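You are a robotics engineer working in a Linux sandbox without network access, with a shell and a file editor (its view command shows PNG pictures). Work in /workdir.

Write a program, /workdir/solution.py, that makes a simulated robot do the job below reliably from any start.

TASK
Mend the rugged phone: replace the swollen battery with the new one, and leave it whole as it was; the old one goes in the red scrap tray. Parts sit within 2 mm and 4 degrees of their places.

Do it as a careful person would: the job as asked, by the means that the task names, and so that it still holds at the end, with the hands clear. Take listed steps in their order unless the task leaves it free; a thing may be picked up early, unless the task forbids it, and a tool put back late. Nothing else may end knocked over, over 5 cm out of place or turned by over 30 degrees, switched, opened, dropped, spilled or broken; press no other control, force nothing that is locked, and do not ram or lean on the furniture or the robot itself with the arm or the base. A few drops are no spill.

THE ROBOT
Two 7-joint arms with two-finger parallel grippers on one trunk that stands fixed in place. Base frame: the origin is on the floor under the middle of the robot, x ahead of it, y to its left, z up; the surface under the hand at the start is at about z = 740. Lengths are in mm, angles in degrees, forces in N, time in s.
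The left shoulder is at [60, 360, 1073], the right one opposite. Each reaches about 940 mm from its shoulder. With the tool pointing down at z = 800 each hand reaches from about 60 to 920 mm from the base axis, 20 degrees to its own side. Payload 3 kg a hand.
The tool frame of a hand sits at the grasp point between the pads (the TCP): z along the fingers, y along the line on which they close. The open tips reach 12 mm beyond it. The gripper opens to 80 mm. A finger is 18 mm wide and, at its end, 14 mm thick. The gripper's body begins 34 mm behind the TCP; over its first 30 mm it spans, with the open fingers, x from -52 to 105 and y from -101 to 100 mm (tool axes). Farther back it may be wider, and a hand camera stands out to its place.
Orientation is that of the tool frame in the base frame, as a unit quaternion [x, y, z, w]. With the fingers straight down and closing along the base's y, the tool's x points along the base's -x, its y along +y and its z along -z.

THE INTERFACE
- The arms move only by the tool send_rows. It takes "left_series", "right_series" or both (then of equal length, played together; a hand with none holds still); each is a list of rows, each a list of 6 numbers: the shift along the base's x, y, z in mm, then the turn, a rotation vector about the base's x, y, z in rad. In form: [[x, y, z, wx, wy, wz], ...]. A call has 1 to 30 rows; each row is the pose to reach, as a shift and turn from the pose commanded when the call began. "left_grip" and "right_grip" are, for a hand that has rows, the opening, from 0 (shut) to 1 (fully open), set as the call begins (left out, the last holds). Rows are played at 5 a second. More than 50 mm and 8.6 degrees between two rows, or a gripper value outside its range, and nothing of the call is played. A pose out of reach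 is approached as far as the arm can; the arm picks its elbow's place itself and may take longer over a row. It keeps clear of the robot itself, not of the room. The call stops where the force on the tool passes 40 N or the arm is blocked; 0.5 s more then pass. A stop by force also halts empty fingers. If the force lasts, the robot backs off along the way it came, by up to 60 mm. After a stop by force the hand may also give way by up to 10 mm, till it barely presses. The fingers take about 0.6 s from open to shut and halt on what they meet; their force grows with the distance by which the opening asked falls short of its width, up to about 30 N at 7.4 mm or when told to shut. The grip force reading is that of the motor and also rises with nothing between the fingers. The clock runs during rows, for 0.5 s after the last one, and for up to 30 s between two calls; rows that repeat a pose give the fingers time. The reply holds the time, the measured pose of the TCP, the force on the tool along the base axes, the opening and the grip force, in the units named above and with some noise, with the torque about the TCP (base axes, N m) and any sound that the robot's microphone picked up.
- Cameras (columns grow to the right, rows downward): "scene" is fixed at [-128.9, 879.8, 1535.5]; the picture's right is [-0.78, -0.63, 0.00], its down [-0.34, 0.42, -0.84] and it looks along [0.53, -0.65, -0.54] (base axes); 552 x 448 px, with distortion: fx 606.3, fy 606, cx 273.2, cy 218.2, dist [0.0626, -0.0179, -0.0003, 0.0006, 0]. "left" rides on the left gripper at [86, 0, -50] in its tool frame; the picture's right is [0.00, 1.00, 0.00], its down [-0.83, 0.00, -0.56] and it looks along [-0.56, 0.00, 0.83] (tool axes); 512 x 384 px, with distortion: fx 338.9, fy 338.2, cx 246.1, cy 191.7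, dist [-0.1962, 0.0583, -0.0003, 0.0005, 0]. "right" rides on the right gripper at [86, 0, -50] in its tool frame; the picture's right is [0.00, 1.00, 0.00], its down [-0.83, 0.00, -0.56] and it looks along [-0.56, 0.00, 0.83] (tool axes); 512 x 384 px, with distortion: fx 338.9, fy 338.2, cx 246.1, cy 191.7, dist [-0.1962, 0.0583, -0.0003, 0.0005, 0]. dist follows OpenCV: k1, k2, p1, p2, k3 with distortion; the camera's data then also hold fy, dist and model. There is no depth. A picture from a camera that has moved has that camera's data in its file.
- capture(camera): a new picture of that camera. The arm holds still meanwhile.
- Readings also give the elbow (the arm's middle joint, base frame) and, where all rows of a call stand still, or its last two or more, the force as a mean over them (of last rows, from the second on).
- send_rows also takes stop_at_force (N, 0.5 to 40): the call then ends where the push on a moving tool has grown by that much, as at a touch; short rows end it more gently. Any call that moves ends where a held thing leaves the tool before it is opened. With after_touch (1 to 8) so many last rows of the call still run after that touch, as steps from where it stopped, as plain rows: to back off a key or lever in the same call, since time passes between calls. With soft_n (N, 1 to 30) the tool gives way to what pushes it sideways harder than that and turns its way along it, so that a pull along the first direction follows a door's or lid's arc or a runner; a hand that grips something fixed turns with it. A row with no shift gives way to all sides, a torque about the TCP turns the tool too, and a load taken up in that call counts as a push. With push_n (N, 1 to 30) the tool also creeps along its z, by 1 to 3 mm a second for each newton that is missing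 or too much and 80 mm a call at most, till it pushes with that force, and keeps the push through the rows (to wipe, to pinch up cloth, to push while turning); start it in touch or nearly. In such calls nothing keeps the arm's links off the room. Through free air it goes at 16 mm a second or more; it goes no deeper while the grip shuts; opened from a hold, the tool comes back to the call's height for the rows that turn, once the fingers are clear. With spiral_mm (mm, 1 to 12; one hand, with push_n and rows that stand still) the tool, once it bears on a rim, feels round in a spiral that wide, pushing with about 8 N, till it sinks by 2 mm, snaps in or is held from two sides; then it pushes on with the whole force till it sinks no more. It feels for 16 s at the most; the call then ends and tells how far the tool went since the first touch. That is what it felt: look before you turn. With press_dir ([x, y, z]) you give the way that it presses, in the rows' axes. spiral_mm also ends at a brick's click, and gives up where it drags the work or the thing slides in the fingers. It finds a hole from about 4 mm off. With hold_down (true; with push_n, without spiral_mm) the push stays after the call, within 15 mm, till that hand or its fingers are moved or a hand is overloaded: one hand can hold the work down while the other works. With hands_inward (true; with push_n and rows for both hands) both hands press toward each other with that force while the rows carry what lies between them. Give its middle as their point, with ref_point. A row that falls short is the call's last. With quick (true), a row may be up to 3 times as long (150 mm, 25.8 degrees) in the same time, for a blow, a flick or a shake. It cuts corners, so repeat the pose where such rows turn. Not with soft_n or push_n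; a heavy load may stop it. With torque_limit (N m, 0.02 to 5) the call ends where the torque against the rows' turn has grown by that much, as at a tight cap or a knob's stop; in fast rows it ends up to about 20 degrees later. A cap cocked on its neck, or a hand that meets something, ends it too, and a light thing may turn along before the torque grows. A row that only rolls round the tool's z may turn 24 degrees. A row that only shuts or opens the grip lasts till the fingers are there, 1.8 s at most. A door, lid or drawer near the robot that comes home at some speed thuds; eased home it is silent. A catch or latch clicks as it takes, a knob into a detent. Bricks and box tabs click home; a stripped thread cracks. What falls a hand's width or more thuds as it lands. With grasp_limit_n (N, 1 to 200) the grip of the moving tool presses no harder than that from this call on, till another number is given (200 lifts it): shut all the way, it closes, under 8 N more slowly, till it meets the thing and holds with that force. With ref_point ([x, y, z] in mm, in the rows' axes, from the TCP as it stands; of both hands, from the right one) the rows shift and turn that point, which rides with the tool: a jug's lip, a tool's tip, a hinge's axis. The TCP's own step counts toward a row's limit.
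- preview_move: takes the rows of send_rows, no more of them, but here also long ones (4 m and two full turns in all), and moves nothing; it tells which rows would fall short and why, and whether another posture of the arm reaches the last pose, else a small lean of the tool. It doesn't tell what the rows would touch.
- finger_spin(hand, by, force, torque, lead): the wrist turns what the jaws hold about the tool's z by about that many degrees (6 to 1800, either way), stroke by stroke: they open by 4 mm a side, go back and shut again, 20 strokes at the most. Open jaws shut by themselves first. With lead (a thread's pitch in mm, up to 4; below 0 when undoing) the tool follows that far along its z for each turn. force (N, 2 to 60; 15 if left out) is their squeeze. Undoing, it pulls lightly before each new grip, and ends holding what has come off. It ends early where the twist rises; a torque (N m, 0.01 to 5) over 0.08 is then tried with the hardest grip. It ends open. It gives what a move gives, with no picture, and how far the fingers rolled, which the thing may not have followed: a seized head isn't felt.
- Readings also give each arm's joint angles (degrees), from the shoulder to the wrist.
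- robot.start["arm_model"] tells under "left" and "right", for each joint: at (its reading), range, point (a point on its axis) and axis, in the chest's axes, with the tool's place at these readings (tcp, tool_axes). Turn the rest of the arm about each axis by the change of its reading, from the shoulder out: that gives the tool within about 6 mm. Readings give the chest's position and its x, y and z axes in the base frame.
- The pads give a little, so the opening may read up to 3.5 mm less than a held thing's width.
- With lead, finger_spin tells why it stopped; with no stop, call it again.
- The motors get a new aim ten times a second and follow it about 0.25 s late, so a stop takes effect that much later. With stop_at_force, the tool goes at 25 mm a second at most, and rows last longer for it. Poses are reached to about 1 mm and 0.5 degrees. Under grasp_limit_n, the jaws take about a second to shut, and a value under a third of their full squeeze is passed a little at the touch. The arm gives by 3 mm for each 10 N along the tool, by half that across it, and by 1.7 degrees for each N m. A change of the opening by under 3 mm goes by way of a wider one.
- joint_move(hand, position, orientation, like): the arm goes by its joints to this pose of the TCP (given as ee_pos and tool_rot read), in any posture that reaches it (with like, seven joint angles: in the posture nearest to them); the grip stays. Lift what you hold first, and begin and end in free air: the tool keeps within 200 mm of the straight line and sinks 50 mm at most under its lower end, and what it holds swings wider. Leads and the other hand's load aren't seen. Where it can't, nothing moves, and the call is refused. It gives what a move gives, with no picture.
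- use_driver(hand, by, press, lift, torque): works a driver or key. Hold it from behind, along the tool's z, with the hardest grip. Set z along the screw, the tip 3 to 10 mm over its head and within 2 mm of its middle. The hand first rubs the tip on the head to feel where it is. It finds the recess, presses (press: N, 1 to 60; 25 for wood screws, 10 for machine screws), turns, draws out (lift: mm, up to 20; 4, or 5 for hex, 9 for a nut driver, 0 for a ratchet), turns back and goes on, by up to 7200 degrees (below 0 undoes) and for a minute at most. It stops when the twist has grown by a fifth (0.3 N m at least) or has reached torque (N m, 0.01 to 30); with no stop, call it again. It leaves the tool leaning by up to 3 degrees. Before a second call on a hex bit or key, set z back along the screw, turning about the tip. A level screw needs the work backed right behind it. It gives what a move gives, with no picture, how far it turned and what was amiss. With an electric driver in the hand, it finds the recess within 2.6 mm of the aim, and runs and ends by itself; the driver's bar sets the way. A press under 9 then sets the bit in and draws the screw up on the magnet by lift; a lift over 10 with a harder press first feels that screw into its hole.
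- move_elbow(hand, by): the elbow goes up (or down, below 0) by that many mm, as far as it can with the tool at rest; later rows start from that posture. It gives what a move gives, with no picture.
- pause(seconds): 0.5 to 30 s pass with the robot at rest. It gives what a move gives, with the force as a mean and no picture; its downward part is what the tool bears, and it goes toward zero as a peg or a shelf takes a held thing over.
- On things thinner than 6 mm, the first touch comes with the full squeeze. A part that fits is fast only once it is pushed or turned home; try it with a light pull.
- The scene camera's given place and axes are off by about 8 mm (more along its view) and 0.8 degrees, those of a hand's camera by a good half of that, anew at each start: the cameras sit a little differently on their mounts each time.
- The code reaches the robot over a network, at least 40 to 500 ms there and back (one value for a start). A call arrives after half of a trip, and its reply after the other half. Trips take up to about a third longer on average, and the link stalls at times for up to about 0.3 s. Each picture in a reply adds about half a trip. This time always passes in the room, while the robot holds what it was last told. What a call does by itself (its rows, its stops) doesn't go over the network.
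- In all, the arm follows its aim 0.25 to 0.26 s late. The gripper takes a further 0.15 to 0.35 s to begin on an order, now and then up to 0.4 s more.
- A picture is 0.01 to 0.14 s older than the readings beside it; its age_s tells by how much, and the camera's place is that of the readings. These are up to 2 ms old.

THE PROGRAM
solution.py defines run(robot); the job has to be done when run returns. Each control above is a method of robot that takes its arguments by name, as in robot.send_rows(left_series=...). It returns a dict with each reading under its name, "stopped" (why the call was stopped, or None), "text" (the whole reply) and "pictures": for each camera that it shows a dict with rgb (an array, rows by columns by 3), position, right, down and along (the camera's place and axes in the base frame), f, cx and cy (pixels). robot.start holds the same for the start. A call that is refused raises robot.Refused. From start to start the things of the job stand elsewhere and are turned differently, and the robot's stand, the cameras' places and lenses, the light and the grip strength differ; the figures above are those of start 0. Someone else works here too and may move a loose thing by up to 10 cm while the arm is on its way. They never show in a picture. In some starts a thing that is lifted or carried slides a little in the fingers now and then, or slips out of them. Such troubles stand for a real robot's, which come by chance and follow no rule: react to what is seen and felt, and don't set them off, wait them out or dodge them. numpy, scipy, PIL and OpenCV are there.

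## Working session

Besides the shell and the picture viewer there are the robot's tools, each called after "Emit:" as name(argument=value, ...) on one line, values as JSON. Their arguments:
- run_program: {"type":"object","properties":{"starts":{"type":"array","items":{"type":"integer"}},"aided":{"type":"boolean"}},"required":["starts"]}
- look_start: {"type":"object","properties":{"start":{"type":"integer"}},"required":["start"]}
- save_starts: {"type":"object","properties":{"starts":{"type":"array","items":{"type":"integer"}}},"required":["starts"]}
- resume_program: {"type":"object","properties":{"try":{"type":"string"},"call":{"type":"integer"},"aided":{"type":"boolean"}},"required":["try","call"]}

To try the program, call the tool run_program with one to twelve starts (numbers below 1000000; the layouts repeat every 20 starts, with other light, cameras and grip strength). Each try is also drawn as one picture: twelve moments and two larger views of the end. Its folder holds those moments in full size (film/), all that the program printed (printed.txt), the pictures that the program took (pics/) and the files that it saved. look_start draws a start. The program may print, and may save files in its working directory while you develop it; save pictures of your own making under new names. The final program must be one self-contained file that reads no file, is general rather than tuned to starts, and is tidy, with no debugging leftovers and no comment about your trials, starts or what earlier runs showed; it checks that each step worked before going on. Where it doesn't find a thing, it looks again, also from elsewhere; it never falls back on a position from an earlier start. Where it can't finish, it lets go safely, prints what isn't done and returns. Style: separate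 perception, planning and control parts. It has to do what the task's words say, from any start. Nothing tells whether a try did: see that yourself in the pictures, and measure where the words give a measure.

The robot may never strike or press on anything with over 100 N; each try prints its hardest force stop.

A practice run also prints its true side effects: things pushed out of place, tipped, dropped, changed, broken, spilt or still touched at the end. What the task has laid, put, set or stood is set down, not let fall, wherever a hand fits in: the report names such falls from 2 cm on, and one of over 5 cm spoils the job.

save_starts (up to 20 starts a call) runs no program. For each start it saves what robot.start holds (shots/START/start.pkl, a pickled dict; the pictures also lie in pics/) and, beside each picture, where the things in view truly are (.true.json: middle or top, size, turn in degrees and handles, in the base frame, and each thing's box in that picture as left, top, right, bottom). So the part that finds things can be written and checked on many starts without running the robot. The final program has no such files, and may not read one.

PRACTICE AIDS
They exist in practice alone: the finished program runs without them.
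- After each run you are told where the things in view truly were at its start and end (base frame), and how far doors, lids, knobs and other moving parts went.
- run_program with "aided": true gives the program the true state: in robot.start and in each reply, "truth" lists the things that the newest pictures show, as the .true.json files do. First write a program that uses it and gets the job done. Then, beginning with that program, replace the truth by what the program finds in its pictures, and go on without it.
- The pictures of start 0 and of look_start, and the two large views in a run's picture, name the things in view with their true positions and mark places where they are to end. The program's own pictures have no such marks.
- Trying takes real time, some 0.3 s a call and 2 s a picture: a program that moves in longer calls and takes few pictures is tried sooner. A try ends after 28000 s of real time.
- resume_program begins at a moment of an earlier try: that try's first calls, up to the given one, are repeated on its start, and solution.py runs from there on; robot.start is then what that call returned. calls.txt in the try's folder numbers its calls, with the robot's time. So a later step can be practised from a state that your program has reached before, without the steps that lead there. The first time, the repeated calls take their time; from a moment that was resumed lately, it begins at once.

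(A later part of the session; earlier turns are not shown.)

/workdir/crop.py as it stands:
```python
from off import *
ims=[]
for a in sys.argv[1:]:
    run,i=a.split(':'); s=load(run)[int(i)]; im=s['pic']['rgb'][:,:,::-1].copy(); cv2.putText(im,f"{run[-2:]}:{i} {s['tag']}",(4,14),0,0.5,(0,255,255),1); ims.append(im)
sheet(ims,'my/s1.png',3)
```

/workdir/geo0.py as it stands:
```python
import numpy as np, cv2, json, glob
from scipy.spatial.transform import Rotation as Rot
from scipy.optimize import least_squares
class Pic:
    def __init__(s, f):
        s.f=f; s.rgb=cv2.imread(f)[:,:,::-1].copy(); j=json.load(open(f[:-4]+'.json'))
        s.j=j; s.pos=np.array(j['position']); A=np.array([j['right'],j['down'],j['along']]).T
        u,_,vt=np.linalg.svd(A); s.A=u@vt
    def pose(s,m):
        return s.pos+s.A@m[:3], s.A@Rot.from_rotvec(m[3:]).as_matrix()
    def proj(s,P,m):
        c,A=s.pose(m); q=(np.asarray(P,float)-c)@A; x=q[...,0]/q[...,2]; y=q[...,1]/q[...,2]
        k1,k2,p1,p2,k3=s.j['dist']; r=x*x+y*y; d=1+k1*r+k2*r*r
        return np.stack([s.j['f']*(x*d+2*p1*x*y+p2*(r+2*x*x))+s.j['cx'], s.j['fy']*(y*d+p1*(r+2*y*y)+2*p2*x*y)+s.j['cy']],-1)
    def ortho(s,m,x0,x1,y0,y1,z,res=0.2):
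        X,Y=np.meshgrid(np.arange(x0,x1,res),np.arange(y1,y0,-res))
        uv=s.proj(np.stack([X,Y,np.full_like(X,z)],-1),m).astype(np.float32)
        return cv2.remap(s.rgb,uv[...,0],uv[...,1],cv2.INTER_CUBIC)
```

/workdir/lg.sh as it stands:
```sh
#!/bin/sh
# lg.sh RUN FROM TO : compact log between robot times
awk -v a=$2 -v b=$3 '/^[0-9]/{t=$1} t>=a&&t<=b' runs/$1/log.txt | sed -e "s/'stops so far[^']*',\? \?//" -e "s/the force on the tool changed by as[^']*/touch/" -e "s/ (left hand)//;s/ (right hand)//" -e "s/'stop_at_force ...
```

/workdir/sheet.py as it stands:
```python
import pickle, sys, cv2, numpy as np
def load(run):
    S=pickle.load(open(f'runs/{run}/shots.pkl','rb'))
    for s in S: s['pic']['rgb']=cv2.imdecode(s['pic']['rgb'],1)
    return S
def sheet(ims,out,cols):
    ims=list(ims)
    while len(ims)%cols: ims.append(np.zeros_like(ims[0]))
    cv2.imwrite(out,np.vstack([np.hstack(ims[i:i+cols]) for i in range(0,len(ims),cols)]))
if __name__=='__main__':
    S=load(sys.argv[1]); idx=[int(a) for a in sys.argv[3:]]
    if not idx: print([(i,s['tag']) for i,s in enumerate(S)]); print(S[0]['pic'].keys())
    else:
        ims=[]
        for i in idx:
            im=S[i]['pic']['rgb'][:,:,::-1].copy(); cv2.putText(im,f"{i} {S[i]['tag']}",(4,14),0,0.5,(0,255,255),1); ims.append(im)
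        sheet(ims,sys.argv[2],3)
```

```bash
cd /workdir; ./lg.sh 021_start51 0 10000 | grep -E "STEP|PRINT|examine|DROP|grip|stopped|40" | grep -v -E "^[0-9.]+ (survey|calib|take)" | cut -c1-170 | grep -v "survey scrap" | head -70
```

```text
STEP ('park', 'new battery')
   #7   examine new battery [454.1 145.9 756.7] yaw -0.1 tilt 0.0 q=0.90
   grip new battery [0.0 0.0 14.7] head 0 open 50 lean 0 tool 0 clear 2.8
40.0 park/pick  d=[2.9 -2.0 -57.1] -> [452.4 144.2 791.1] [0.0 0.0 0.0] F[0.4 -0.2 0.2] w=50.1 c=2 
   #8   examine new battery [454.6 145.7 756.7] yaw 0.0 tilt 0.0 q=0.99
   DROP new  0.27 #10
PRINT Trying again: the new battery is not in the fingers.
STEP ('park', 'new battery')
   #11   examine new battery [473.0 137.3 756.7] yaw -0.1 tilt 0.0 q=0.94
   grip new battery [0.0 0.0 14.7] head 0 open 50 lean 0 tool 0 clear 2.5
   #12   examine new battery [473.3 137.0 756.7] yaw -0.1 tilt 0.0 q=0.99
   DROP new  0.42 #14
PRINT Trying again: the new battery is not in the fingers.
STEP ('park', 'new battery')
   #15   examine new battery [493.8 128.8 753.4] yaw 1.2 tilt 9.7 q=0.98
   grip new battery [-1.7 0.0 14.5] head 0 open 50 lean 10 tool 0 clear 5.9
   #16   examine new battery [493.6 129.1 753.6] yaw 1.3 tilt 9.6 q=1.00
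105.6 park/lower {saf: 2} d=[0.0 0.0 -44.9] -> [517.0 115.9 764.9] [-0.1 -8.3 0.7] F[0.0 -0.9 0.3] w=35.2 c=2 ['stopped in row 12: touch']
   #19   examine new battery [518.4 116.2 748.7] yaw 0.4 tilt 0.0 q=0.99
STEP ('park', 'back cover')
   #20   examine back cover [518.4 25.9 763.7] yaw -0.0 tilt 0.0 q=0.99
   grip back cover [0.0 0.0 15.7] head 0 open 72 lean 0 tool 0 clear 3.5
   #21   examine back cover [518.3 25.9 763.7] yaw -0.1 tilt 0.0 q=0.90
   DROP back 0.74 #23
PRINT Trying again: the back cover is not in the fingers.
STEP ('park', 'new battery')
   #24   examine new battery [518.8 116.3 748.7] yaw 0.5 tilt 0.0 q=0.98
   grip new battery [0.0 0.0 14.7] head 0 open 50 lean 0 tool 0 clear 2.5
   #25   examine new battery [519.0 116.3 748.7] yaw 0.5 tilt 0.0 q=1.00
160.8 park/lower {saf: 2} d=[0.0 0.0 -42.2] -> [518.8 115.0 763.5] [-0.2 0.2 -0.2] F[0.1 0.2 -0.6] w=35.6 c=1 ['stopped in row 11: touch']
165.1 park/inspect  d=[0.0 0.0 40.6] -> [520.5 115.3 828.6] [-0.2 -0.0 -0.3] F[0.2 0.2 -0.6] w=44.4 c=1 
   #28   examine new battery [517.7 115.1 748.7] yaw -0.2 tilt 0.0 q=0.98
STEP ('park', 'seal lid')
   #29   examine seal lid [518.1 26.5 763.7] yaw 0.0 tilt 0.0 q=1.00
   grip seal lid [-24.0 0.0 14.7] head 0 open 60 lean 0 tool 0 clear 1.9
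   #30   examine seal lid [518.2 26.5 763.7] yaw -0.0 tilt 0.0 q=0.83
   DROP seal 0.80 #32
PRINT Trying again: the seal lid is not in the fingers.
STEP ('park', 'new battery')
   #34   examine new battery [517.7 115.6 748.7] yaw -0.1 tilt 0.0 q=0.96
   grip new battery [0.0 0.0 14.7] head 0 open 50 lean 0 tool 0 clear 2.5
   #35   examine new battery [517.8 115.5 748.7] yaw -0.1 tilt 0.0 q=1.00
223.2 park/lower {saf: 2} d=[0.0 0.0 -41.1] -> [526.3 155.3 763.6] [0.0 0.0 -0.1] F[-0.1 1.4 0.0] w=35.7 c=0 ['stopped in row 11: touch']
   #38   examine new battery [526.0 155.7 748.7] yaw -0.1 tilt 0.0 q=0.96
STEP ('scrap', 'swollen battery')
   #39   examine scrap tray [452.7 -109.3 748.7] yaw 0.1 tilt 0.0 q=0.88
   #40   examine swollen battery [517.9 26.2 763.7] yaw 0.1 tilt 0.0 q=0.89
   grip swollen battery [0.0 0.0 14.7] head 0 open 45 lean 0 tool 0 clear 2.5
   #41   examine swollen battery [518.1 26.3 763.7] yaw 0.0 tilt 0.0 q=0.89
251.3 scrap/lower {saf: 2} d=[0.0 0.0 -39.4] -> [453.6 -108.9 768.0] [-0.2 -0.1 0.0] F[0.6 -0.5 0.0] w=35.4 c=0 ['stopped in row 10: touch']
   #44   examine swollen battery [453.3 -108.3 752.7] yaw 0.1 tilt 0.0 q=0.84
STEP ('fit', 'new battery')
   #45   examine phone [517.8 26.4 763.7] yaw 0.0 tilt 0.0 q=1.00
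   #46   examine new battery [526.1 155.5 748.7] yaw -0.2 tilt 0.0 q=0.95
   grip new battery [0.0 0.0 14.7] head 0 open 50 lean 0 tool 0 clear 2.5
   #47   examine new battery [526.1 155.9 748.7] yaw -0.2 tilt 0.0 q=1.00
282.4 fit/insert {saf: 2} d=[0.0 0.0 -10.5] -> [518.1 25.6 782.2] [0.2 -0.2 -0.3] F[0.6 0.2 -1.1] w=35.3 c=0 ['stopped in row 3: touch']
   #53   examine phone [517.8 26.1 763.7] yaw -0.5 tilt 0.0 q=1.00
STEP ('fit', 'seal lid')
   #54   examine phone [517.9 26.0 763.7] yaw -0.5 tilt 0.0 q=1.00
   #55   examine seal lid [581.3 98.0 748.7] yaw -0.3 tilt 0.0 q=1.00
   grip seal lid [-24.0 0.0 18.2] head 0 open 55 lean 0 tool 0 clear 1.9
   #56   examine seal lid [581.6 98.1 748.7] yaw -0.3 tilt 0.0 q=1.00
   DROP seal 0.82 #58
PRINT Trying again: the seal lid is not in the fingers.
STEP ('scrap', 'swollen battery')
   #60   examine scrap tray [452.6 -109.2 748.7] yaw 0.0 tilt 0.0 q=0.94
   #61   examine swollen battery [453.6 -108.5 752.7] yaw 0.2 tilt 0.0 q=0.88
   #62   examine swollen battery [453.2 -108.3 752.7] yaw 0.1 tilt 0.0 q=0.88
   grip swollen battery [0.0 0.0 14.7] head 0 open 50 lean 0 tool 0 clear 2.5
```

```bash
cd /workdir; ./lg.sh 021_start51 330 10000 400 | grep -E "STEP|PRINT|examine|DROP|grip|stopped" | cut -c1-200 | tail -n +12 | head -48; grep -o "back cover [^;]*" runs/021_start51/log.txt | head -20
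```

```text
   grip seal lid [0.0 0.0 20.2] head 0 open 60 lean 0 tool 0 clear 8.0
   #69   examine seal lid [541.1 118.5 748.7] yaw -4.9 tilt 0.0 q=1.00
396.6 fit/insert {saf: 2} d=[0.0 0.0 -9.7] -> [517.9 25.0 786.8] [-0.3 -0.3 -0.8] F[0.6 0.6 -0.5] w=45.4 c=0 ['stopped in row 3: touch']
399.2 fit/insert {'push_n': 8, 'spiral_mm': 3} d=[0.0 0.0 0.0] -> [517.6 25.3 782.8] [0.3 -0.3 -0.7] F[-0.9 1.4 6.5] w=45.4 c=1 ['the left tool went since the first touch: [-0.3, 0.3, -0.8]', 'heard: 
   #75   examine phone [518.0 26.1 763.7] yaw -0.4 tilt 0.0 q=1.00
STEP ('fit', 'back cover')
   #76   examine phone [518.1 26.1 763.7] yaw -0.4 tilt 0.0 q=1.00
   #77   examine back cover [570.5 -47.3 748.7] yaw 0.3 tilt 0.0 q=0.89
   grip back cover [-8.0 0.0 15.7] head 0 open 63 lean 0 tool 0 clear -1.4
   #78   examine back cover [570.5 -47.4 748.7] yaw 0.3 tilt 0.0 q=0.94
416.9 fit/pick/reach_down {saf: 4} d=[1.9 0.5 -19.1] -> [559.9 -48.1 786.3] [-0.3 0.1 0.3] F[-0.3 -0.7 0.1] w=63.2 c=1 ['stopped in row 2: touch']
PRINT Trying again: the fingers met something beside the back cover.
STEP ('scrap', 'swollen battery')
   #80   examine scrap tray [452.7 -109.5 748.7] yaw 0.1 tilt 0.0 q=0.82
   #81   examine swollen battery [451.8 -107.6 752.7] yaw -0.0 tilt 0.0 q=0.84
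   #82   examine swollen battery [451.9 -107.6 752.7] yaw 0.1 tilt 0.0 q=0.82
   grip swollen battery [0.0 0.0 14.7] head 0 open 50 lean 0 tool 0 clear 2.5
   #83   examine swollen battery [452.3 -107.6 752.7] yaw -0.0 tilt 0.0 q=0.85
457.2 scrap/lower {saf: 2} d=[0.0 0.0 -38.2] -> [450.7 -107.6 767.4] [-0.2 0.1 0.1] F[-0.1 -0.2 -0.9] w=35.4 c=1 ['stopped in row 10: touch']
   #86   examine swollen battery [451.6 -107.5 752.7] yaw -0.1 tilt 0.0 q=0.78
STEP ('fit', 'back cover')
   #87   examine phone [518.8 26.0 763.7] yaw -0.1 tilt 0.0 q=1.00
   #88   examine back cover [570.8 -47.4 748.7] yaw 0.2 tilt 0.0 q=0.90
   grip back cover [-8.0 0.0 15.7] head 0 open 63 lean 0 tool 0 clear -1.2
   #89   examine back cover [570.4 -47.4 748.7] yaw 0.3 tilt 0.0 q=0.96
482.8 fit/pick/reach_down {saf: 4} d=[-1.6 0.6 -22.7] -> [565.0 -48.0 789.9] [0.9 -0.3 -0.2] F[1.0 1.7 1.0] w=63.4 c=1 ['stopped in row 2: touch']
PRINT Trying again: the fingers met something beside the back cover.
STEP ('scrap', 'swollen battery')
   #91   examine scrap tray [452.5 -109.4 748.7] yaw -0.0 tilt 0.0 q=0.93
   #92   examine swollen battery [451.4 -107.7 752.7] yaw -0.2 tilt 0.0 q=0.84
   #93   examine swollen battery [451.3 -107.5 752.7] yaw -0.1 tilt 0.0 q=0.82
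   grip swollen battery [0.0 0.0 14.7] head 0 open 50 lean 0 tool 0 clear 2.5
   #94   examine swollen battery [451.7 -107.6 752.7] yaw -0.2 tilt 0.0 q=0.88
520.8 scrap/lower {saf: 2} d=[0.0 0.0 -39.6] -> [453.8 -109.1 766.7] [-0.2 0.1 0.1] F[0.2 0.6 0.0] w=35.7 c=1 ['stopped in row 10: touch']
   #97   examine swollen battery [453.2 -108.6 752.7] yaw 0.3 tilt 0.0 q=0.88
STEP ('fit', 'back cover')
   #98   examine phone [517.7 25.7 763.7] yaw -0.2 tilt 0.0 q=1.00
   #99   examine back cover [570.3 -47.5 748.7] yaw 0.2 tilt 0.0 q=0.86
   grip back cover [-8.0 0.0 15.7] head 0 open 63 lean 0 tool 0 clear -1.6
   #100   examine back cover [570.4 -47.4 748.7] yaw 0.2 tilt 0.0 q=0.92
534.4 fit/pick/reach_down {saf: 4} d=[0.4 -0.2 -23.0] -> [561.7 -47.3 790.4] [0.1 -0.1 0.3] F[0.3 0.1 -0.8] w=63.0 c=1 ['stopped in row 2: touch']
PRINT Trying again: the fingers met something beside the back cover.
STEP ('scrap', 'swollen battery')
   #102   examine scrap tray [452.5 -109.2 748.7] yaw 0.1 tilt 0.0 q=0.96
   #103   examine swollen battery [452.9 -108.9 752.7] yaw 0.4 tilt 0.0 q=0.86
   grip swollen battery [0.0 0.0 14.7] head 0 open 50 lean 0 tool 0 clear 2.5
   #104   examine swollen battery [453.5 -108.5 752.7] yaw 0.3 tilt 0.0 q=0.89
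564.1 scrap/lower {saf: 2} d=[0.0 0.0 -38.4] -> [453.4 -109.7 768.1] [-0.1 0.1 0.5] F[0.6 -0.2 0.5] w=35.4 c=1 ['stopped in row 10: touch']
back cover [518.4 25.9 763.7] yaw -0.0 tilt 0.0 q=0.99
back cover [0.0 0.0 15.7] head 0 open 72 lean 0 tool 0 clear 3.5
back cover [518.3 25.9 763.7] yaw -0.1 tilt 0.0 q=0.90
back cover change [-0.4 0.8 0.5 -0.0 -0.0 0.2] part [517.3 27.8 787.5] yaw 0.4 tilt 0.0 q=0.84
back cover is not in the fingers.
back cover [563.9 -44.8 764.9] yaw -0.7 tilt 6.2
back cover [563.9 -44.8 764.9] yaw -0.7 tilt 6.2
back cover [563.9 -44.8 764.9] yaw -0.7 tilt 6.2
back cover [570.5 -47.3 748.7] yaw 0.3 tilt 0.0 q=0.89
back cover [-8.0 0.0 15.7] head 0 open 63 lean 0 tool 0 clear -1.4
back cover [570.5 -47.4 748.7] yaw 0.3 tilt 0.0 q=0.94
back cover [570.5 -47.4 748.7] yaw 0.3 tilt 0.0
back cover [570.8 -47.4 748.7] yaw 0.2 tilt 0.0 q=0.90
back cover [-8.0 0.0 15.7] head 0 open 63 lean 0 tool 0 clear -1.2
back cover [570.4 -47.4 748.7] yaw 0.3 tilt 0.0 q=0.96
back cover [570.4 -47.4 748.7] yaw 0.3 tilt 0.0
back cover [570.3 -47.5 748.7] yaw 0.2 tilt 0.0 q=0.86
back cover [-8.0 0.0 15.7] head 0 open 63 lean 0 tool 0 clear -1.6
back cover [570.4 -47.4 748.7] yaw 0.2 tilt 0.0 q=0.92
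back cover [563.5 -44.3 764.8] yaw -0.9 tilt 6.4
```

```bash
cd /workdir; python crop.py 021_start51:23 021_start51:77 021_start51:78 021_start54:42 021_start54:43 021_start54:44
```

```text
(no output)
```

View /workdir/my/s1.png

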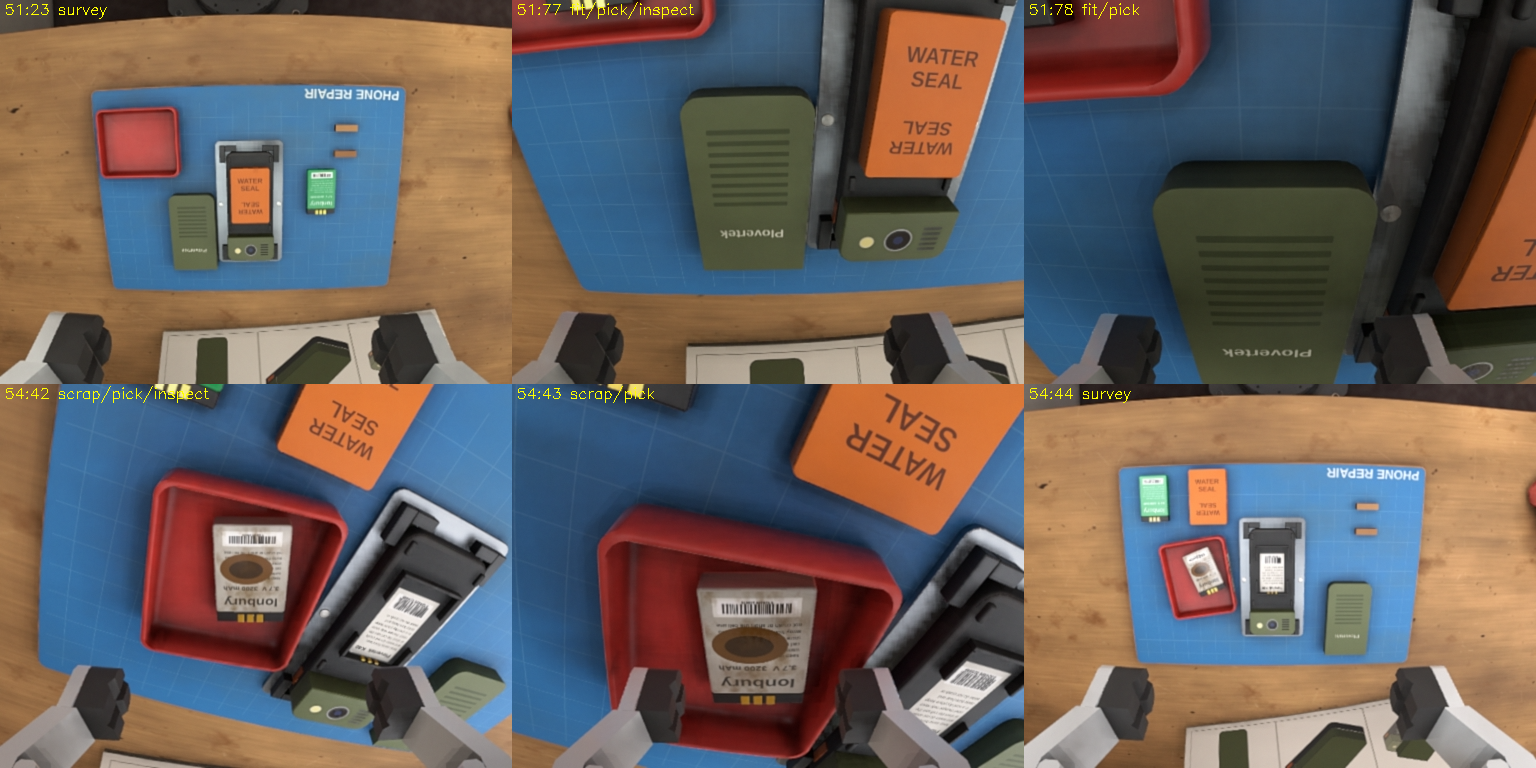

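```bash
cd /workdir; for s in 52 53; do echo == $s; ./lg.sh 021_start$s 0 10000 400 | grep -E "STEP|PRINT|examine|DROP|grip" | grep -v -E "examine (phone|scrap)" | cut -c1-130 | awk '/examine/{k=$3 $4; if(k==last)next; last=k} !/examine/{if($1!="grip")last=""} {print}' | sed -e 's/examine //' -e 's/Trying again: //' | head -75 | tail -n +8; done
```

```text
== 52
   grip new battery [-1.7 0.0 14.5] head 0 open 50 lean 10 tool 0 clear 6.1
   DROP new  0.49 #14
PRINT the new battery is not in the fingers.
STEP ('park', 'new battery')
   #15   new battery [452.1 221.5 748.2] yaw 2.2 tilt 0.0 q=0.97
   grip new battery [0.0 0.0 14.7] head 0 open 50 lean 0 tool 0 clear 2.5
STEP ('park', 'back cover')
   #20   back cover [466.1 124.4 763.2] yaw -0.2 tilt 0.0 q=0.96
   grip back cover [0.0 0.0 15.7] head 0 open 72 lean 0 tool 0 clear 3.5
   DROP back 0.64 #23
PRINT the back cover is not in the fingers.
STEP ('park', 'new battery')
   #24   new battery [467.0 214.9 748.2] yaw -0.5 tilt 0.0 q=1.00
   grip new battery [0.0 0.0 14.7] head 0 open 50 lean 0 tool 0 clear 2.5
   grip new battery [0.0 0.0 14.7] head 0 open 50 lean 0 tool 0 clear 2.5
STEP ('park', 'back cover')
   #31   back cover [512.1 60.3 753.8] yaw -2.1 tilt 10.8 q=0.94
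   grip back cover [-3.0 0.0 15.7] head 0 open 72 lean 0 tool 11 clear -1.5
PRINT the fingers met something beside the back cover.
STEP ('park', 'new battery')
   #34   new battery [465.9 214.2 748.2] yaw -0.3 tilt 0.0 q=1.00
   grip new battery [0.0 0.0 14.7] head 0 open 50 lean 0 tool 0 clear 2.5
STEP ('park', 'back cover')
   #39   back cover [512.0 60.4 753.9] yaw -2.1 tilt 10.9 q=0.93
   grip back cover [-3.0 0.0 15.7] head 0 open 72 lean 0 tool 11 clear -1.4
STEP ('park', 'seal lid')
   #44   seal lid [466.6 123.9 763.2] yaw -0.2 tilt 0.0 q=0.99
   grip seal lid [0.0 0.0 14.7] head 0 open 60 lean 0 tool 0 clear 2.5
   DROP seal 0.02 #47
PRINT the seal lid is not in the fingers.
STEP ('park', 'back cover')
   #48   back cover None q=0.00
   grip back cover [0.0 0.0 15.7] head 0 open 72 lean 0 tool 0 clear 3.5
   DROP back 0.30 #53
PRINT the back cover is not in the fingers.
STEP ('park', 'seal lid')
   #55   seal lid [467.1 123.7 763.2] yaw -0.1 tilt 0.0 q=1.00
   grip seal lid [0.0 0.0 14.7] head 0 open 60 lean 0 tool 0 clear 2.5
STEP ('park', 'new battery')
   #60   new battery [466.4 214.3 748.2] yaw -0.3 tilt 0.0 q=1.00
   grip new battery [0.0 0.0 14.7] head 0 open 50 lean 0 tool 0 clear 2.5
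STEP ('scrap', 'swollen battery')
   #66   swollen battery [466.2 123.3 763.2] yaw -0.1 tilt 0.0 q=0.89
   grip swollen battery [0.0 0.0 14.7] head 0 open 50 lean 0 tool 0 clear 2.5
STEP ('fit', 'new battery')
   #72   new battery [465.0 214.4 748.2] yaw 0.1 tilt 0.0 q=1.00
   grip new battery [0.0 0.0 14.7] head 0 open 50 lean 0 tool 0 clear 2.5
STEP ('fit', 'seal lid')
   #79   seal lid [546.3 214.5 748.2] yaw -0.3 tilt 0.0 q=1.00
   grip seal lid [0.0 0.0 14.7] head 0 open 60 lean 0 tool 0 clear 2.5
STEP ('fit', 'back cover')
   #88   back cover [537.2 23.0 748.2] yaw 0.0 tilt 0.0 q=0.91
   grip back cover [0.0 0.0 15.7] head 0 open 72 lean 0 tool 0 clear 3.5
STEP None
   #94   swollen battery [400.7 -11.4 752.2] yaw -0.5 tilt 0.0 q=0.87
STEP None
PRINT The phone is mended and closed; the swollen battery lies in the scrap tray.
== 53
   grip back cover [0.0 0.0 15.7] head 0 open 72 lean 0 tool 0 clear 3.5
   DROP back 0.16 #14
PRINT the back cover is not in the fingers.
STEP ('park', 'back cover')
   #15   back cover [524.0 113.6 763.8] yaw 10.7 tilt 33.6 q=0.90
   grip back cover [0.0 -1.9 15.6] head 0 open 63 lean 13 tool 21 clear 1.5
   DROP back 0.91 #18
PRINT the back cover is not in the fingers.
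STEP ('park', 'new battery')
   #20   new battery [452.4 193.0 756.3] yaw -0.1 tilt 0.0 q=0.97
   grip new battery [0.0 0.0 14.7] head 0 open 50 lean 0 tool 0 clear 3.1
   DROP new  0.21 #23
PRINT the new battery is not in the fingers.
STEP ('park', 'new battery')
   #25   new battery [476.4 149.5 748.3] yaw -0.2 tilt 0.0 q=1.00
   grip new battery [14.0 0.0 17.2] head 0 open 50 lean 0 tool 0 clear 1.0
STEP ('park', 'seal lid')
   #30   seal lid [515.5 74.1 763.3] yaw 0.2 tilt 0.0 q=1.00
   grip seal lid [0.0 0.0 14.7] head 0 open 60 lean 0 tool 0 clear 2.5
   DROP seal 0.15 #33
PRINT the seal lid is not in the fingers.
STEP ('park', 'new battery')
   #35   new battery [566.8 -16.2 748.3] yaw -0.6 tilt 0.0 q=1.00
   grip new battery [0.0 0.0 14.7] head 0 open 50 lean 0 tool 0 clear 2.5
   grip new battery [0.0 0.0 14.7] head 0 open 50 lean 0 tool 0 clear 2.5
STEP ('park', 'seal lid')
   #42   seal lid [496.5 129.6 762.1] yaw -3.7 tilt 2.8 FLIPPED q=0.92
   grip seal lid [-24.0 0.0 18.2] head 0 open 60 lean 0 tool 3 clear 3.3
STEP ('scrap', 'swollen battery')
   #53   swollen battery [515.8 73.8 763.3] yaw -0.1 tilt 0.0 q=0.87
   grip swollen battery [0.0 0.0 14.7] head 0 open 50 lean 0 tool 0 clear 2.5
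STEP ('fit', 'new battery')
   #59   new battery [565.9 -16.5 748.3] yaw 0.1 tilt 0.0 q=1.00
   grip new battery [0.0 0.0 14.7] head 0 open 50 lean 0 tool 0 clear 2.5
STEP ('fit', 'seal lid')
   #68   seal lid None FLIPPED q=0.00
PRINT the seal lid can't be made out.
STEP ('park', 'seal lid')
   #81   seal lid None FLIPPED q=0.00
   grip seal lid [0.0 0.0 16.2] head 0 open 60 lean 0 tool 3 clear 2.8
STEP ('scrap', 'swollen battery')
   #91   swollen battery [450.4 -62.2 752.3] yaw -0.1 tilt 0.0 q=0.88
   grip swollen battery [0.0 0.0 14.7] head 0 open 50 lean 0 tool 0 clear 2.5
STEP ('fit', 'seal lid')
   #97   seal lid [564.8 -15.8 748.3] yaw -0.1 tilt 0.0 FLIPPED q=0.89
   grip seal lid [0.0 0.0 14.7] head 0 open 60 lean 0 tool 0 clear 2.5
PRINT the hand met something on its way.
PRINT the hand met something on its way.
PRINT the hand met something on its way.
PRINT the hand met something on its way.
PRINT the hand met something on its way.
PRINT the hand met something on its way.
PRINT the hand met something on its way.
PRINT the hand met something on its way.
PRINT the hand met something on its way.
PRINT Stopped: too much went wrong. Still to do: fit the seal lid; fit the back cover.
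```

```bash
cd /workdir; python crop.py 021_start53:34 021_start53:42 021_start53:97 021_start53:99 021_start52:31 021_start52:48; grep -n "turn_over" runs/021_start53/log.txt | head -8 | cut -c1-260; grep -A6 -m1 "PRINT Trying again: the hand met" runs/021_start53/log.txt | cut -c1-260
```

```text
445:845.9 fit/turn_over  d=[87.9 287.5 -217.8] -> [470.4 -73.7 930.4] [89.7 -0.2 0.2] F[-0.5 0.0 -0.1] w=63.8 c=2 
446:847.2 fit/turn_over  d=[0.0 0.0 73.1] -> [564.2 -15.5 873.0] [0.5 -0.0 0.2] F[0.0 -0.2 0.1] w=45.4 c=0 
447:850.4 fit/turn_over  d=[-70.5 87.2 60.3] -> [494.5 71.7 934.0] [-90.1 -0.0 -0.2] F[0.6 -1.3 -0.5] w=45.4 c=0 
448:   PIC 100 fit/turn_over c=0
450:852.2 fit/turn_over  d=[47.0 101.2 3.7] -> [517.8 29.9 935.3] [90.2 0.0 0.0] F[0.5 0.4 0.6] w=63.8 c=2 
451:853.9 fit/turn_over {'stop_at_force': 5} d=[-0.2 19.3 -1.3] -> [517.3 49.0 935.2] [89.7 0.3 -0.5] F[-1.0 0.1 0.0] w=63.8 c=2 
452:854.9 fit/turn_over {'stop_at_force': 5} d=[0.1 5.9 -1.2] -> [516.9 54.2 933.7] [89.8 -0.2 0.1] F[0.2 -1.2 -0.2] w=63.8 c=2 
453:856.9 fit/turn_over  d=[0.0 0.0 0.0] -> [516.9 54.3 934.0] [89.8 -0.2 0.1] F[-0.1 0.1 0.1] w=45.3 c=2 
PRINT Trying again: the hand met something on its way.
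890.9 put_down_safely/back_to_work/stand_aside  d=[-0.5 -0.1 60.0] -> [455.7 -226.4 1095.9] [-0.3 -0.5 0.5] F[-0.9 -0.1 -0.5] w=54.6 c=2 ['the right forearm leant on something, up to 56 N', 'hardest press of base, trunk or arm so far: 53 N', 'stops so far: 2',
893.0 put_down_safely/back_to_work/stand_aside  d=[-75.7 -131.9 54.1] -> [446.9 -238.4 1099.2] [-1.1 -0.3 0.8] F[-0.2 -0.6 -0.6] w=54.6 c=2 ['the right forearm leant on something, up to 150 N', 'hardest press of base, trunk or arm so far: 140 N', 'stops so far
PRINT Trying again: the hand met something on its way.
894.5 put_down_safely/back_to_work/stand_aside  d=[-0.4 1.2 60.0] -> [447.5 -236.7 1159.9] [-1.1 -0.3 0.8] F[-0.7 0.5 -0.2] w=54.6 c=2 ['hardest press of base, trunk or arm so far: 140 N', 'stops so far: 3']
897.5 put_down_safely/back_to_work/stand_aside  d=[-67.5 -121.6 -9.9] -> [437.4 -252.2 1153.8] [-1.8 -0.3 1.2] F[-0.9 -0.4 0.7] w=54.6 c=2 ['the right forearm leant on something, up to 149 N', 'hardest press of base, trunk or arm so far: 140 N', 'stops so far:
PRINT Trying again: the hand met something on its way.
```

View /workdir/my/s1.png

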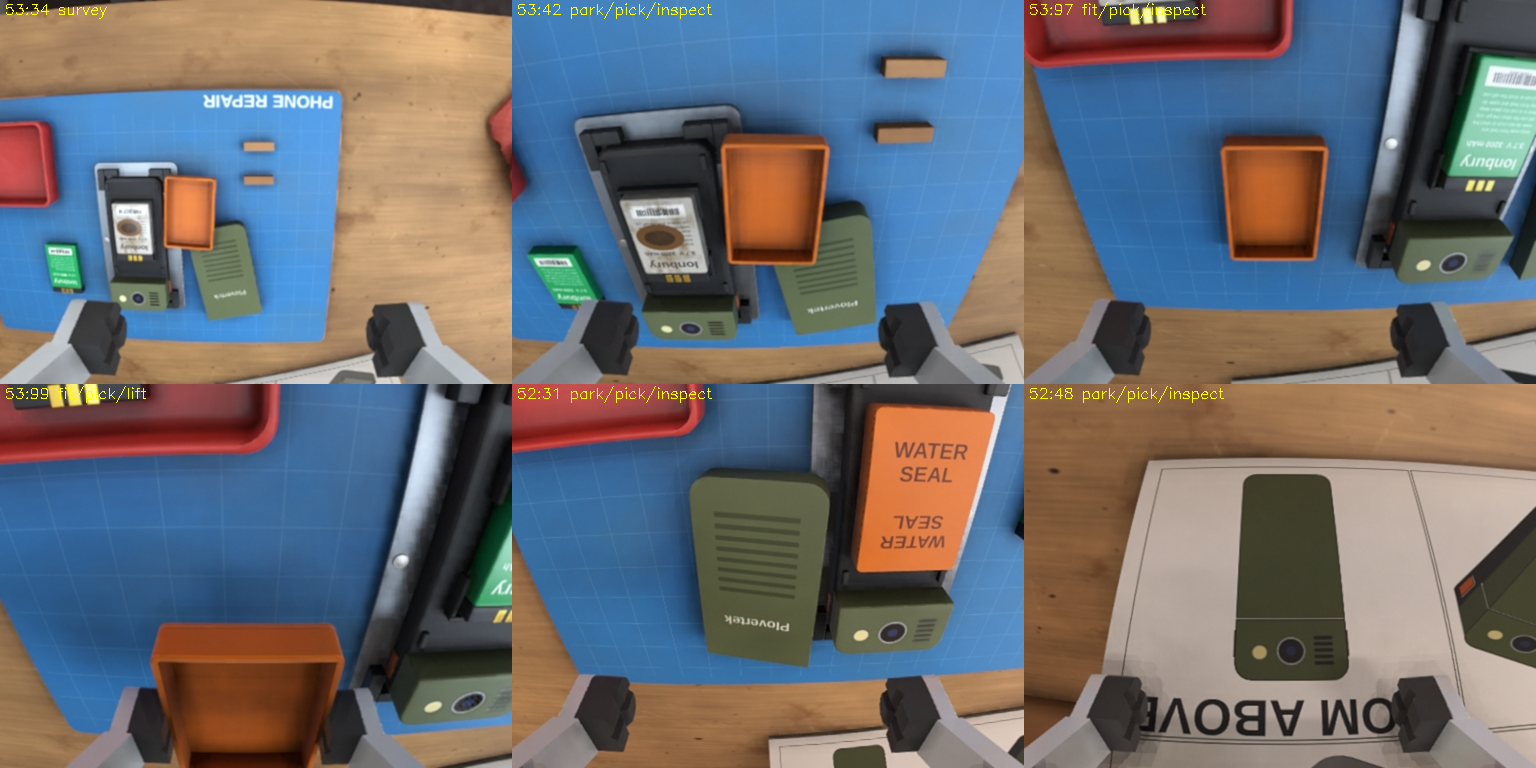

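```bash
cd /workdir; ./lg.sh 021_start53 856 894 330; ls runs/021_start53; ls runs/021_start53/film | head -20; tail -30 runs/021_start53/calls.txt | cut -c1-120 | head -8
```

```text
856.9 fit/turn_over  d=[0.0 0.0 0.0] -> [516.9 54.3 934.0] [89.8 -0.2 0.1] F[-0.1 0.1 0.1] w=45.3 c=2 
858.8 fit/turn_over  d=[0.0 0.0 0.0] -> [494.3 71.5 934.0] [-90.0 0.0 -0.3] F[-0.1 -0.1 -0.2] w=64.5 c=0 
860.0 fit/turn_over/stand_aside  d=[0.3 60.0 0.0] -> [492.8 130.7 933.5] [-90.1 0.0 0.0] F[-0.5 -1.3 0.1] w=64.5 c=0 
863.3 fit/turn_over/stand_aside  d=[-112.8 371.0 216.5] -> [379.6 500.5 1151.3] [-0.3 0.1 0.1] F[-0.4 -0.6 -0.6] w=64.5 c=0 
866.5 fit/turn_over  d=[-23.2 17.4 -70.7] -> [494.8 72.8 864.3] [0.1 -0.1 -0.0] F[-0.1 0.3 0.9] w=45.3 c=2 
873.3 fit/turn_over/carry {saf: 4} d=[92.9 -88.3 -62.7] -> [586.4 -17.1 800.5] [0.1 0.5 -0.1] F[0.2 -0.1 0.3] w=45.3 c=2 
   #101   hold seal lid change [8.1 3.9 -11.9 -0.4 0.5 0.1] part [572.4 -12.9 773.1] yaw 0.0 tilt 0.7 q=0.99
877.1 fit/turn_over/lower {saf: 2} d=[0.0 0.0 -29.5] -> [587.0 -16.3 771.0] [0.1 0.5 0.0] F[0.0 0.4 0.0] w=45.3 c=2 
878.2 fit/turn_over/lower {saf: 2} d=[0.0 0.0 -5.0] -> [586.9 -16.2 766.1] [0.1 0.5 -0.1] F[0.3 -1.0 0.6] w=45.3 c=2 
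879.4 fit/turn_over/lower {saf: 2} d=[0.0 0.0 -5.0] -> [587.0 -16.5 764.9] [0.1 0.5 -0.1] F[-0.4 -0.1 -0.6] w=45.3 c=2 ['stopped in row 2: touch']
881.6 fit/turn_over/release  d=[0.0 0.0 1.0] -> [587.9 -16.3 766.0] [0.1 0.5 -0.1] F[0.2 0.1 0.0] w=54.6 c=2 
882.9 fit/turn_over/release  d=[0.2 -0.1 25.0] -> [587.7 -16.3 791.0] [0.1 0.5 -0.1] F[-0.1 -0.4 0.1] w=54.6 c=2 
884.3 fit/turn_over/back_to_work/stand_aside  d=[0.5 -0.1 60.0] -> [588.6 -16.8 850.4] [0.1 0.5 -0.1] F[0.1 -0.8 0.4] w=54.6 c=2 
887.7 fit/turn_over/back_to_work/stand_aside  d=[-208.6 -341.5 299.6] -> [456.1 -227.2 1037.2] [0.1 -0.5 0.5] F[0.0 0.0 0.0] w=54.6 c=2 ['the right forearm leant on something, up to 75 N', 'hardest press of base, trunk or arm so far: 41 N', 'stopped in row 10: the arm was blocked (forearm on someth']
PRINT Trying again: the hand met something on its way.
890.9 put_down_safely/back_to_work/stand_aside  d=[-0.5 -0.1 60.0] -> [455.7 -226.4 1095.9] [-0.3 -0.5 0.5] F[-0.9 -0.1 -0.5] w=54.6 c=2 ['the right forearm leant on something, up to 56 N', 'hardest press of base, trunk or arm so far: 53 N', 'stopped in row 4: the arm was blocked (forearm on somethi']
893.0 put_down_safely/back_to_work/stand_aside  d=[-75.7 -131.9 54.1] -> [446.9 -238.4 1099.2] [-1.1 -0.3 0.8] F[-0.2 -0.6 -0.6] w=54.6 c=2 ['the right forearm leant on something, up to 150 N', 'hardest press of base, trunk or arm so far: 140 N', 'stopped in row 2: the arm was blocked (forearm on somethi']
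PRINT Trying again: the hand met something on its way.
calls.txt
film
film.png
log.txt
pics
printed.txt
shots.pkl
solution.py
00_0s.png
01_27s.png
02_61s.png
03_105s.png
04_152s.png
05_204s.png
06_266s.png
07_340s.png
08_443s.png
09_595s.png
10_749s.png
11_917s.png
319 860.0 s send_rows
320 863.3 s send_rows
321 866.5 s send_rows
322 873.3 s send_rows
323 873.5 s capture
324 877.1 s send_rows
325 878.2 s send_rows
326 879.4 s send_rows
```

View /workdir/runs/021_start53/film/11_917s.png

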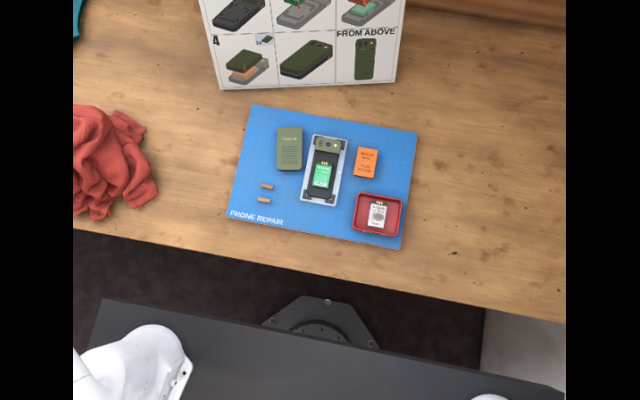

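```bash
cd /workdir; ls runs/021_start53/pics | head; ls shots | head -30; python - <<'E'
import cv2,numpy as np,glob
ims=[]
for s in range(20):
    f=sorted(glob.glob(f'shots/{s}/pics/*scene.png')+glob.glob(f'shots/{s}/*scene.png'))
    if f:
        im=cv2.resize(cv2.imread(f[0]),(368,298)); cv2.putText(im,str(s),(4,20),0,0.7,(0,255,255),2); ims.append(im)
print(len(ims))
while len(ims)%5: ims.append(np.zeros_like(ims[0]))
cv2.imwrite('my/s1.png',np.vstack([np.hstack(ims[i:i+5]) for i in range(0,len(ims),5)]))
E
```

```text
000_left.json
000_left.png
000_right.json
000_right.png
000_scene.json
000_scene.png
005_left.json
005_left.png
007_left.json
007_left.png
0
1
10
11
12
13
14
15
16
17
18
19
2
3
4
5
6
7
8
9
20
```

View /workdir/my/s1.png

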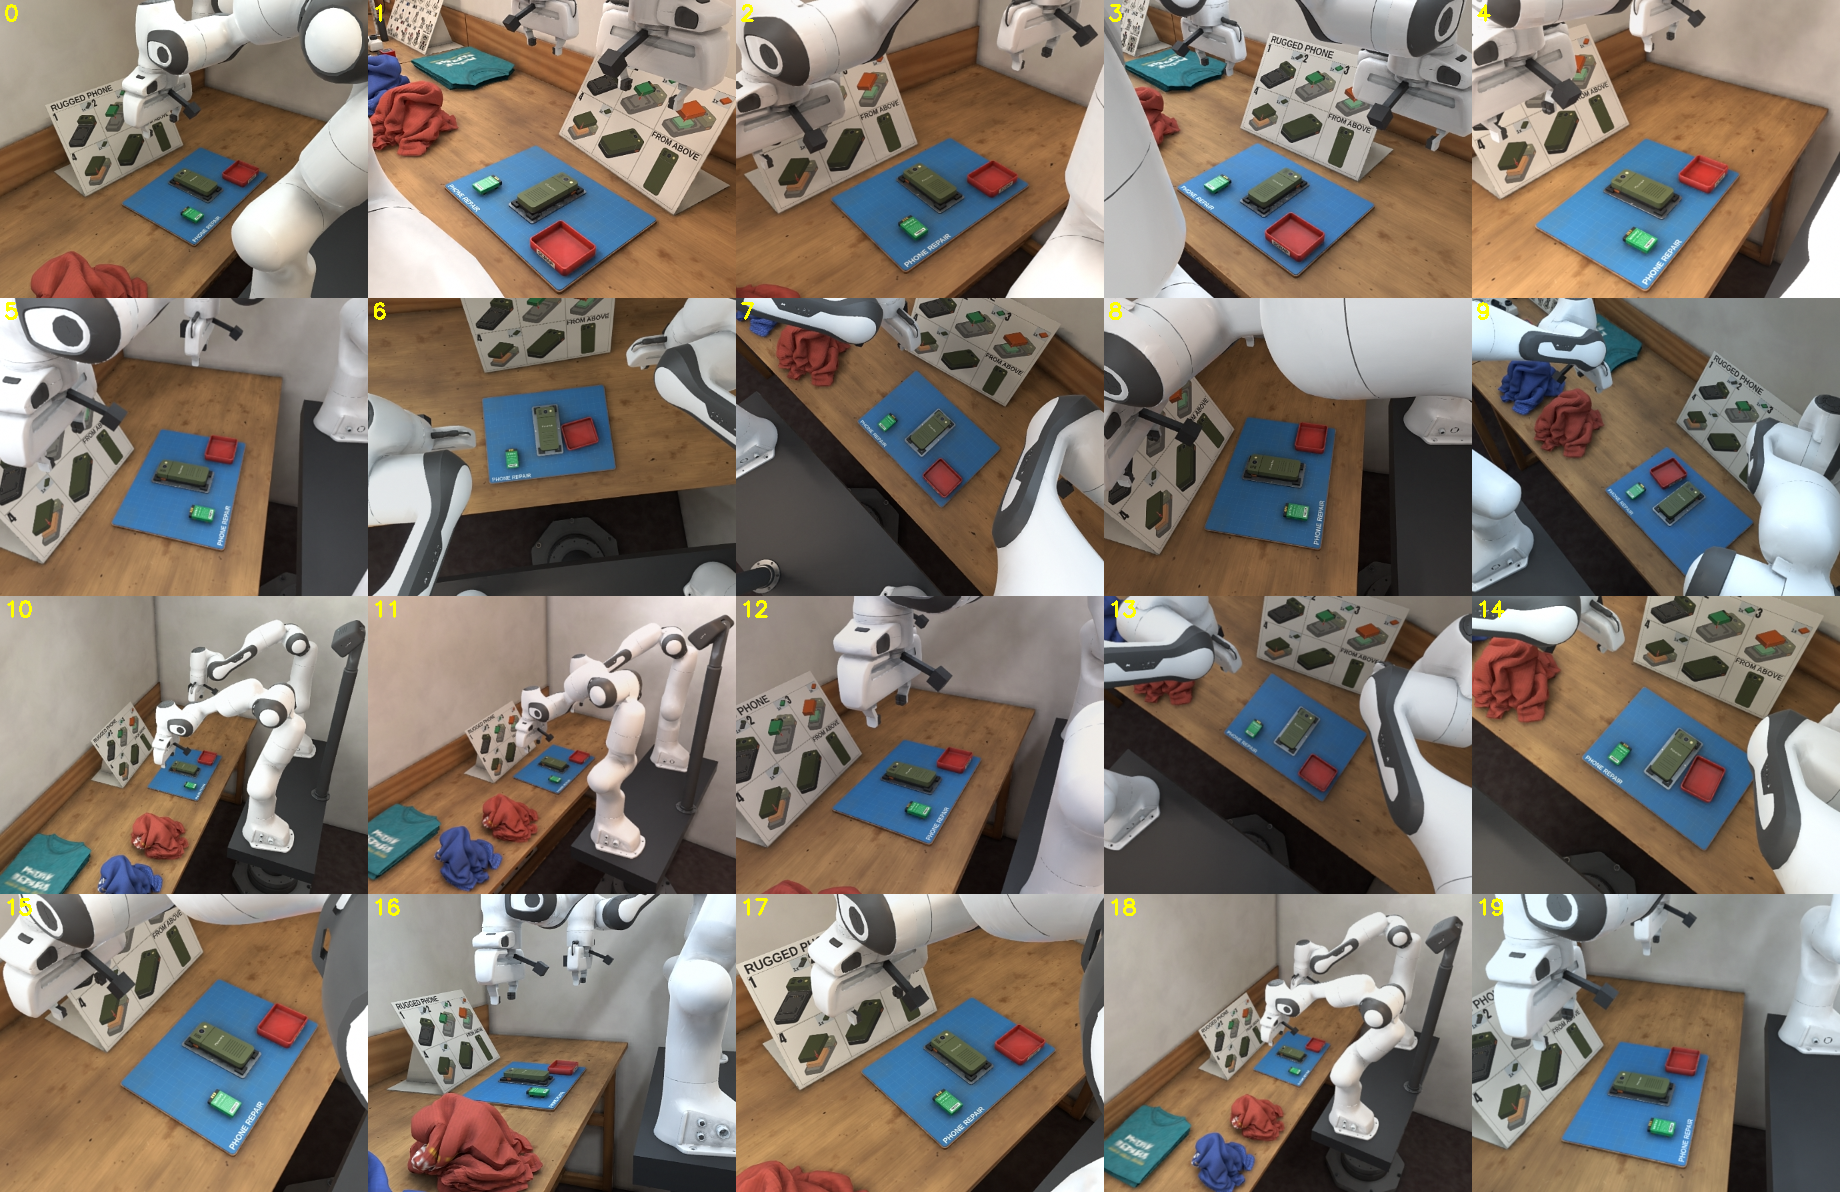

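```bash
cd /workdir; cat > w2.py <<'E'
from off import *
def ray(pic,u,v,z):
    K=np.array([[pic['f'],0,pic['cx']],[0,pic.get('fy',pic['f']),pic['cy']],[0,0,1]])
    x,y=cv2.undistortPoints(np.array([[[u,v]]],float),K,np.array(pic['dist'],float))[0,0]
    d=np.array(pic['right'])*x+np.array(pic['down'])*y+np.array(pic['along']); p=np.array(pic['position'])
    return p+d*(z-p[2])/d[2]
import json
for s,(ox,oy),pts in [(4,(1472,0),[(1826,108),(1655,62)]),(5,(0,298),[(282,378)]),(12,(736,596),[(1034,708)]),(19,(1472,894),[(1745,993)]),(16,(368,894),[(628,1043)])]:
    st=pickle.load(open(f'shots/{s}/start.pkl','rb')); pic=st['pictures']['scene']
    t=json.load(open(glob.glob(f'shots/{s}/**/*scene.true.json',recursive=True)[0]))
    t=t if isinstance(t,list) else t.get('things',t)
    b=[x for x in t if 'board' in str(x.get('name'))]
    print(s,[np.round(ray(pic,(u-ox)*1.5,(v-oy)*1.5,740)) for u,v in pts], b and {k:b[0][k] for k in b[0] if k in('middle','top','turn','turn_deg')}, st['right_ee_pos'],st['right_elbow'])
ys=[]
for s in range(20):
    st=pickle.load(open(f'shots/{s}/start.pkl','rb'))
    t=json.load(open(glob.glob(f'shots/{s}/**/*scene.true.json',recursive=True)[0])); t=t if isinstance(t,list) else t.get('things',t)
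    b=[x for x in t if 'board' in str(x.get('name'))]
    print(s,b and np.round(b[0].get('middle',b[0].get('top'))[:2]),np.round(st['right_ee_pos']),np.round(st['left_ee_pos']),end=' | ' if s%2==0 else '\n')
E
python w2.py; cat wall.py | head -20
```

```text
4 [array([ 256., -701.,  740.]), array([ 913., -726.,  740.])] {} [591.8, -259.0, 1016.5] [154.7, -344.6, 1384.3]
5 [array([ 237., -648.,  740.])] {} [493.9, -186.4, 1022.9] [80.3, -348.3, 1402.2]
12 [array([ 276., -561.,  740.])] {} [613.9, -25.5, 1089.4] [208.0, -276.5, 1352.2]
19 [array([ 238., -640.,  740.])] {} [511.9, -182.6, 1065.3] [82.1, -345.2, 1399.9]
16 [array([ 323., -634.,  740.])] {} [407.0, -52.7, 1051.9] [63.7, -349.3, 1400.9]
from geo0 import *
ims=[]
for s,bx,by in ((12,473,125),(4,473,-25),(17,473,25),(6,573,75)):
    p=Pic(f'shots/{s}/pics/000_scene.png')
    o=p.ortho(np.zeros(6),bx-400,bx+600,by-800,by+600,740,2.0)
    for x in range(-400,601,100):
        for y in range(-800,601,100):
            cv2.circle(o,((x+400)//2,(600-y)//2),3 if x==0 and y==0 else 1,(255,0,255),-1)
    for y in range(-700,601,100): cv2.putText(o,str(y),(0,(600-y)//2+4),0,0.4,(255,255,0),1)
    for x in range(-300,601,100): cv2.putText(o,str(x),((x+400)//2-10,12),0,0.4,(255,255,0),1)
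    ims.append(o)
cv2.imwrite('my/m.png',np.hstack(ims)[:,:,::-1])
for s in range(20):
    T={}
    for c in ['scene','left','right']:
        for t in json.load(open(f'shots/{s}/pics/000_{c}.true.json'))['things']: T[t['name']]=t
    if 'rugged phone leaflet' not in T: continue
    l=T['rugged phone leaflet']; ph=np.array(T['rugged phone']['centre'][:2]); a=np.radians(l['yaw']+90)
    n=np.array([np.cos(a),np.sin(a)]); t=np.array([-n[1],n[0]]); f=np.array(l['centre'][:2])-n*96.5
    print(s,[(f+k*t-ph).round(0).tolist() for k in (-210,0,210)])Traceback (most recent call last):
  File "/workdir/w2.py", line 19, in <module>
    print(s,b and np.round(b[0].get('middle',b[0].get('top'))[:2]),np.round(st['right_ee_pos']),np.round(st['left_ee_pos']),end=' | ' if s%2==0 else '\n')
                           ~~~~~~~~~~~~~~~~~~~~~~~~~~~~~~~~~~^^^^
TypeError: 'NoneType' object is not subscriptable
```

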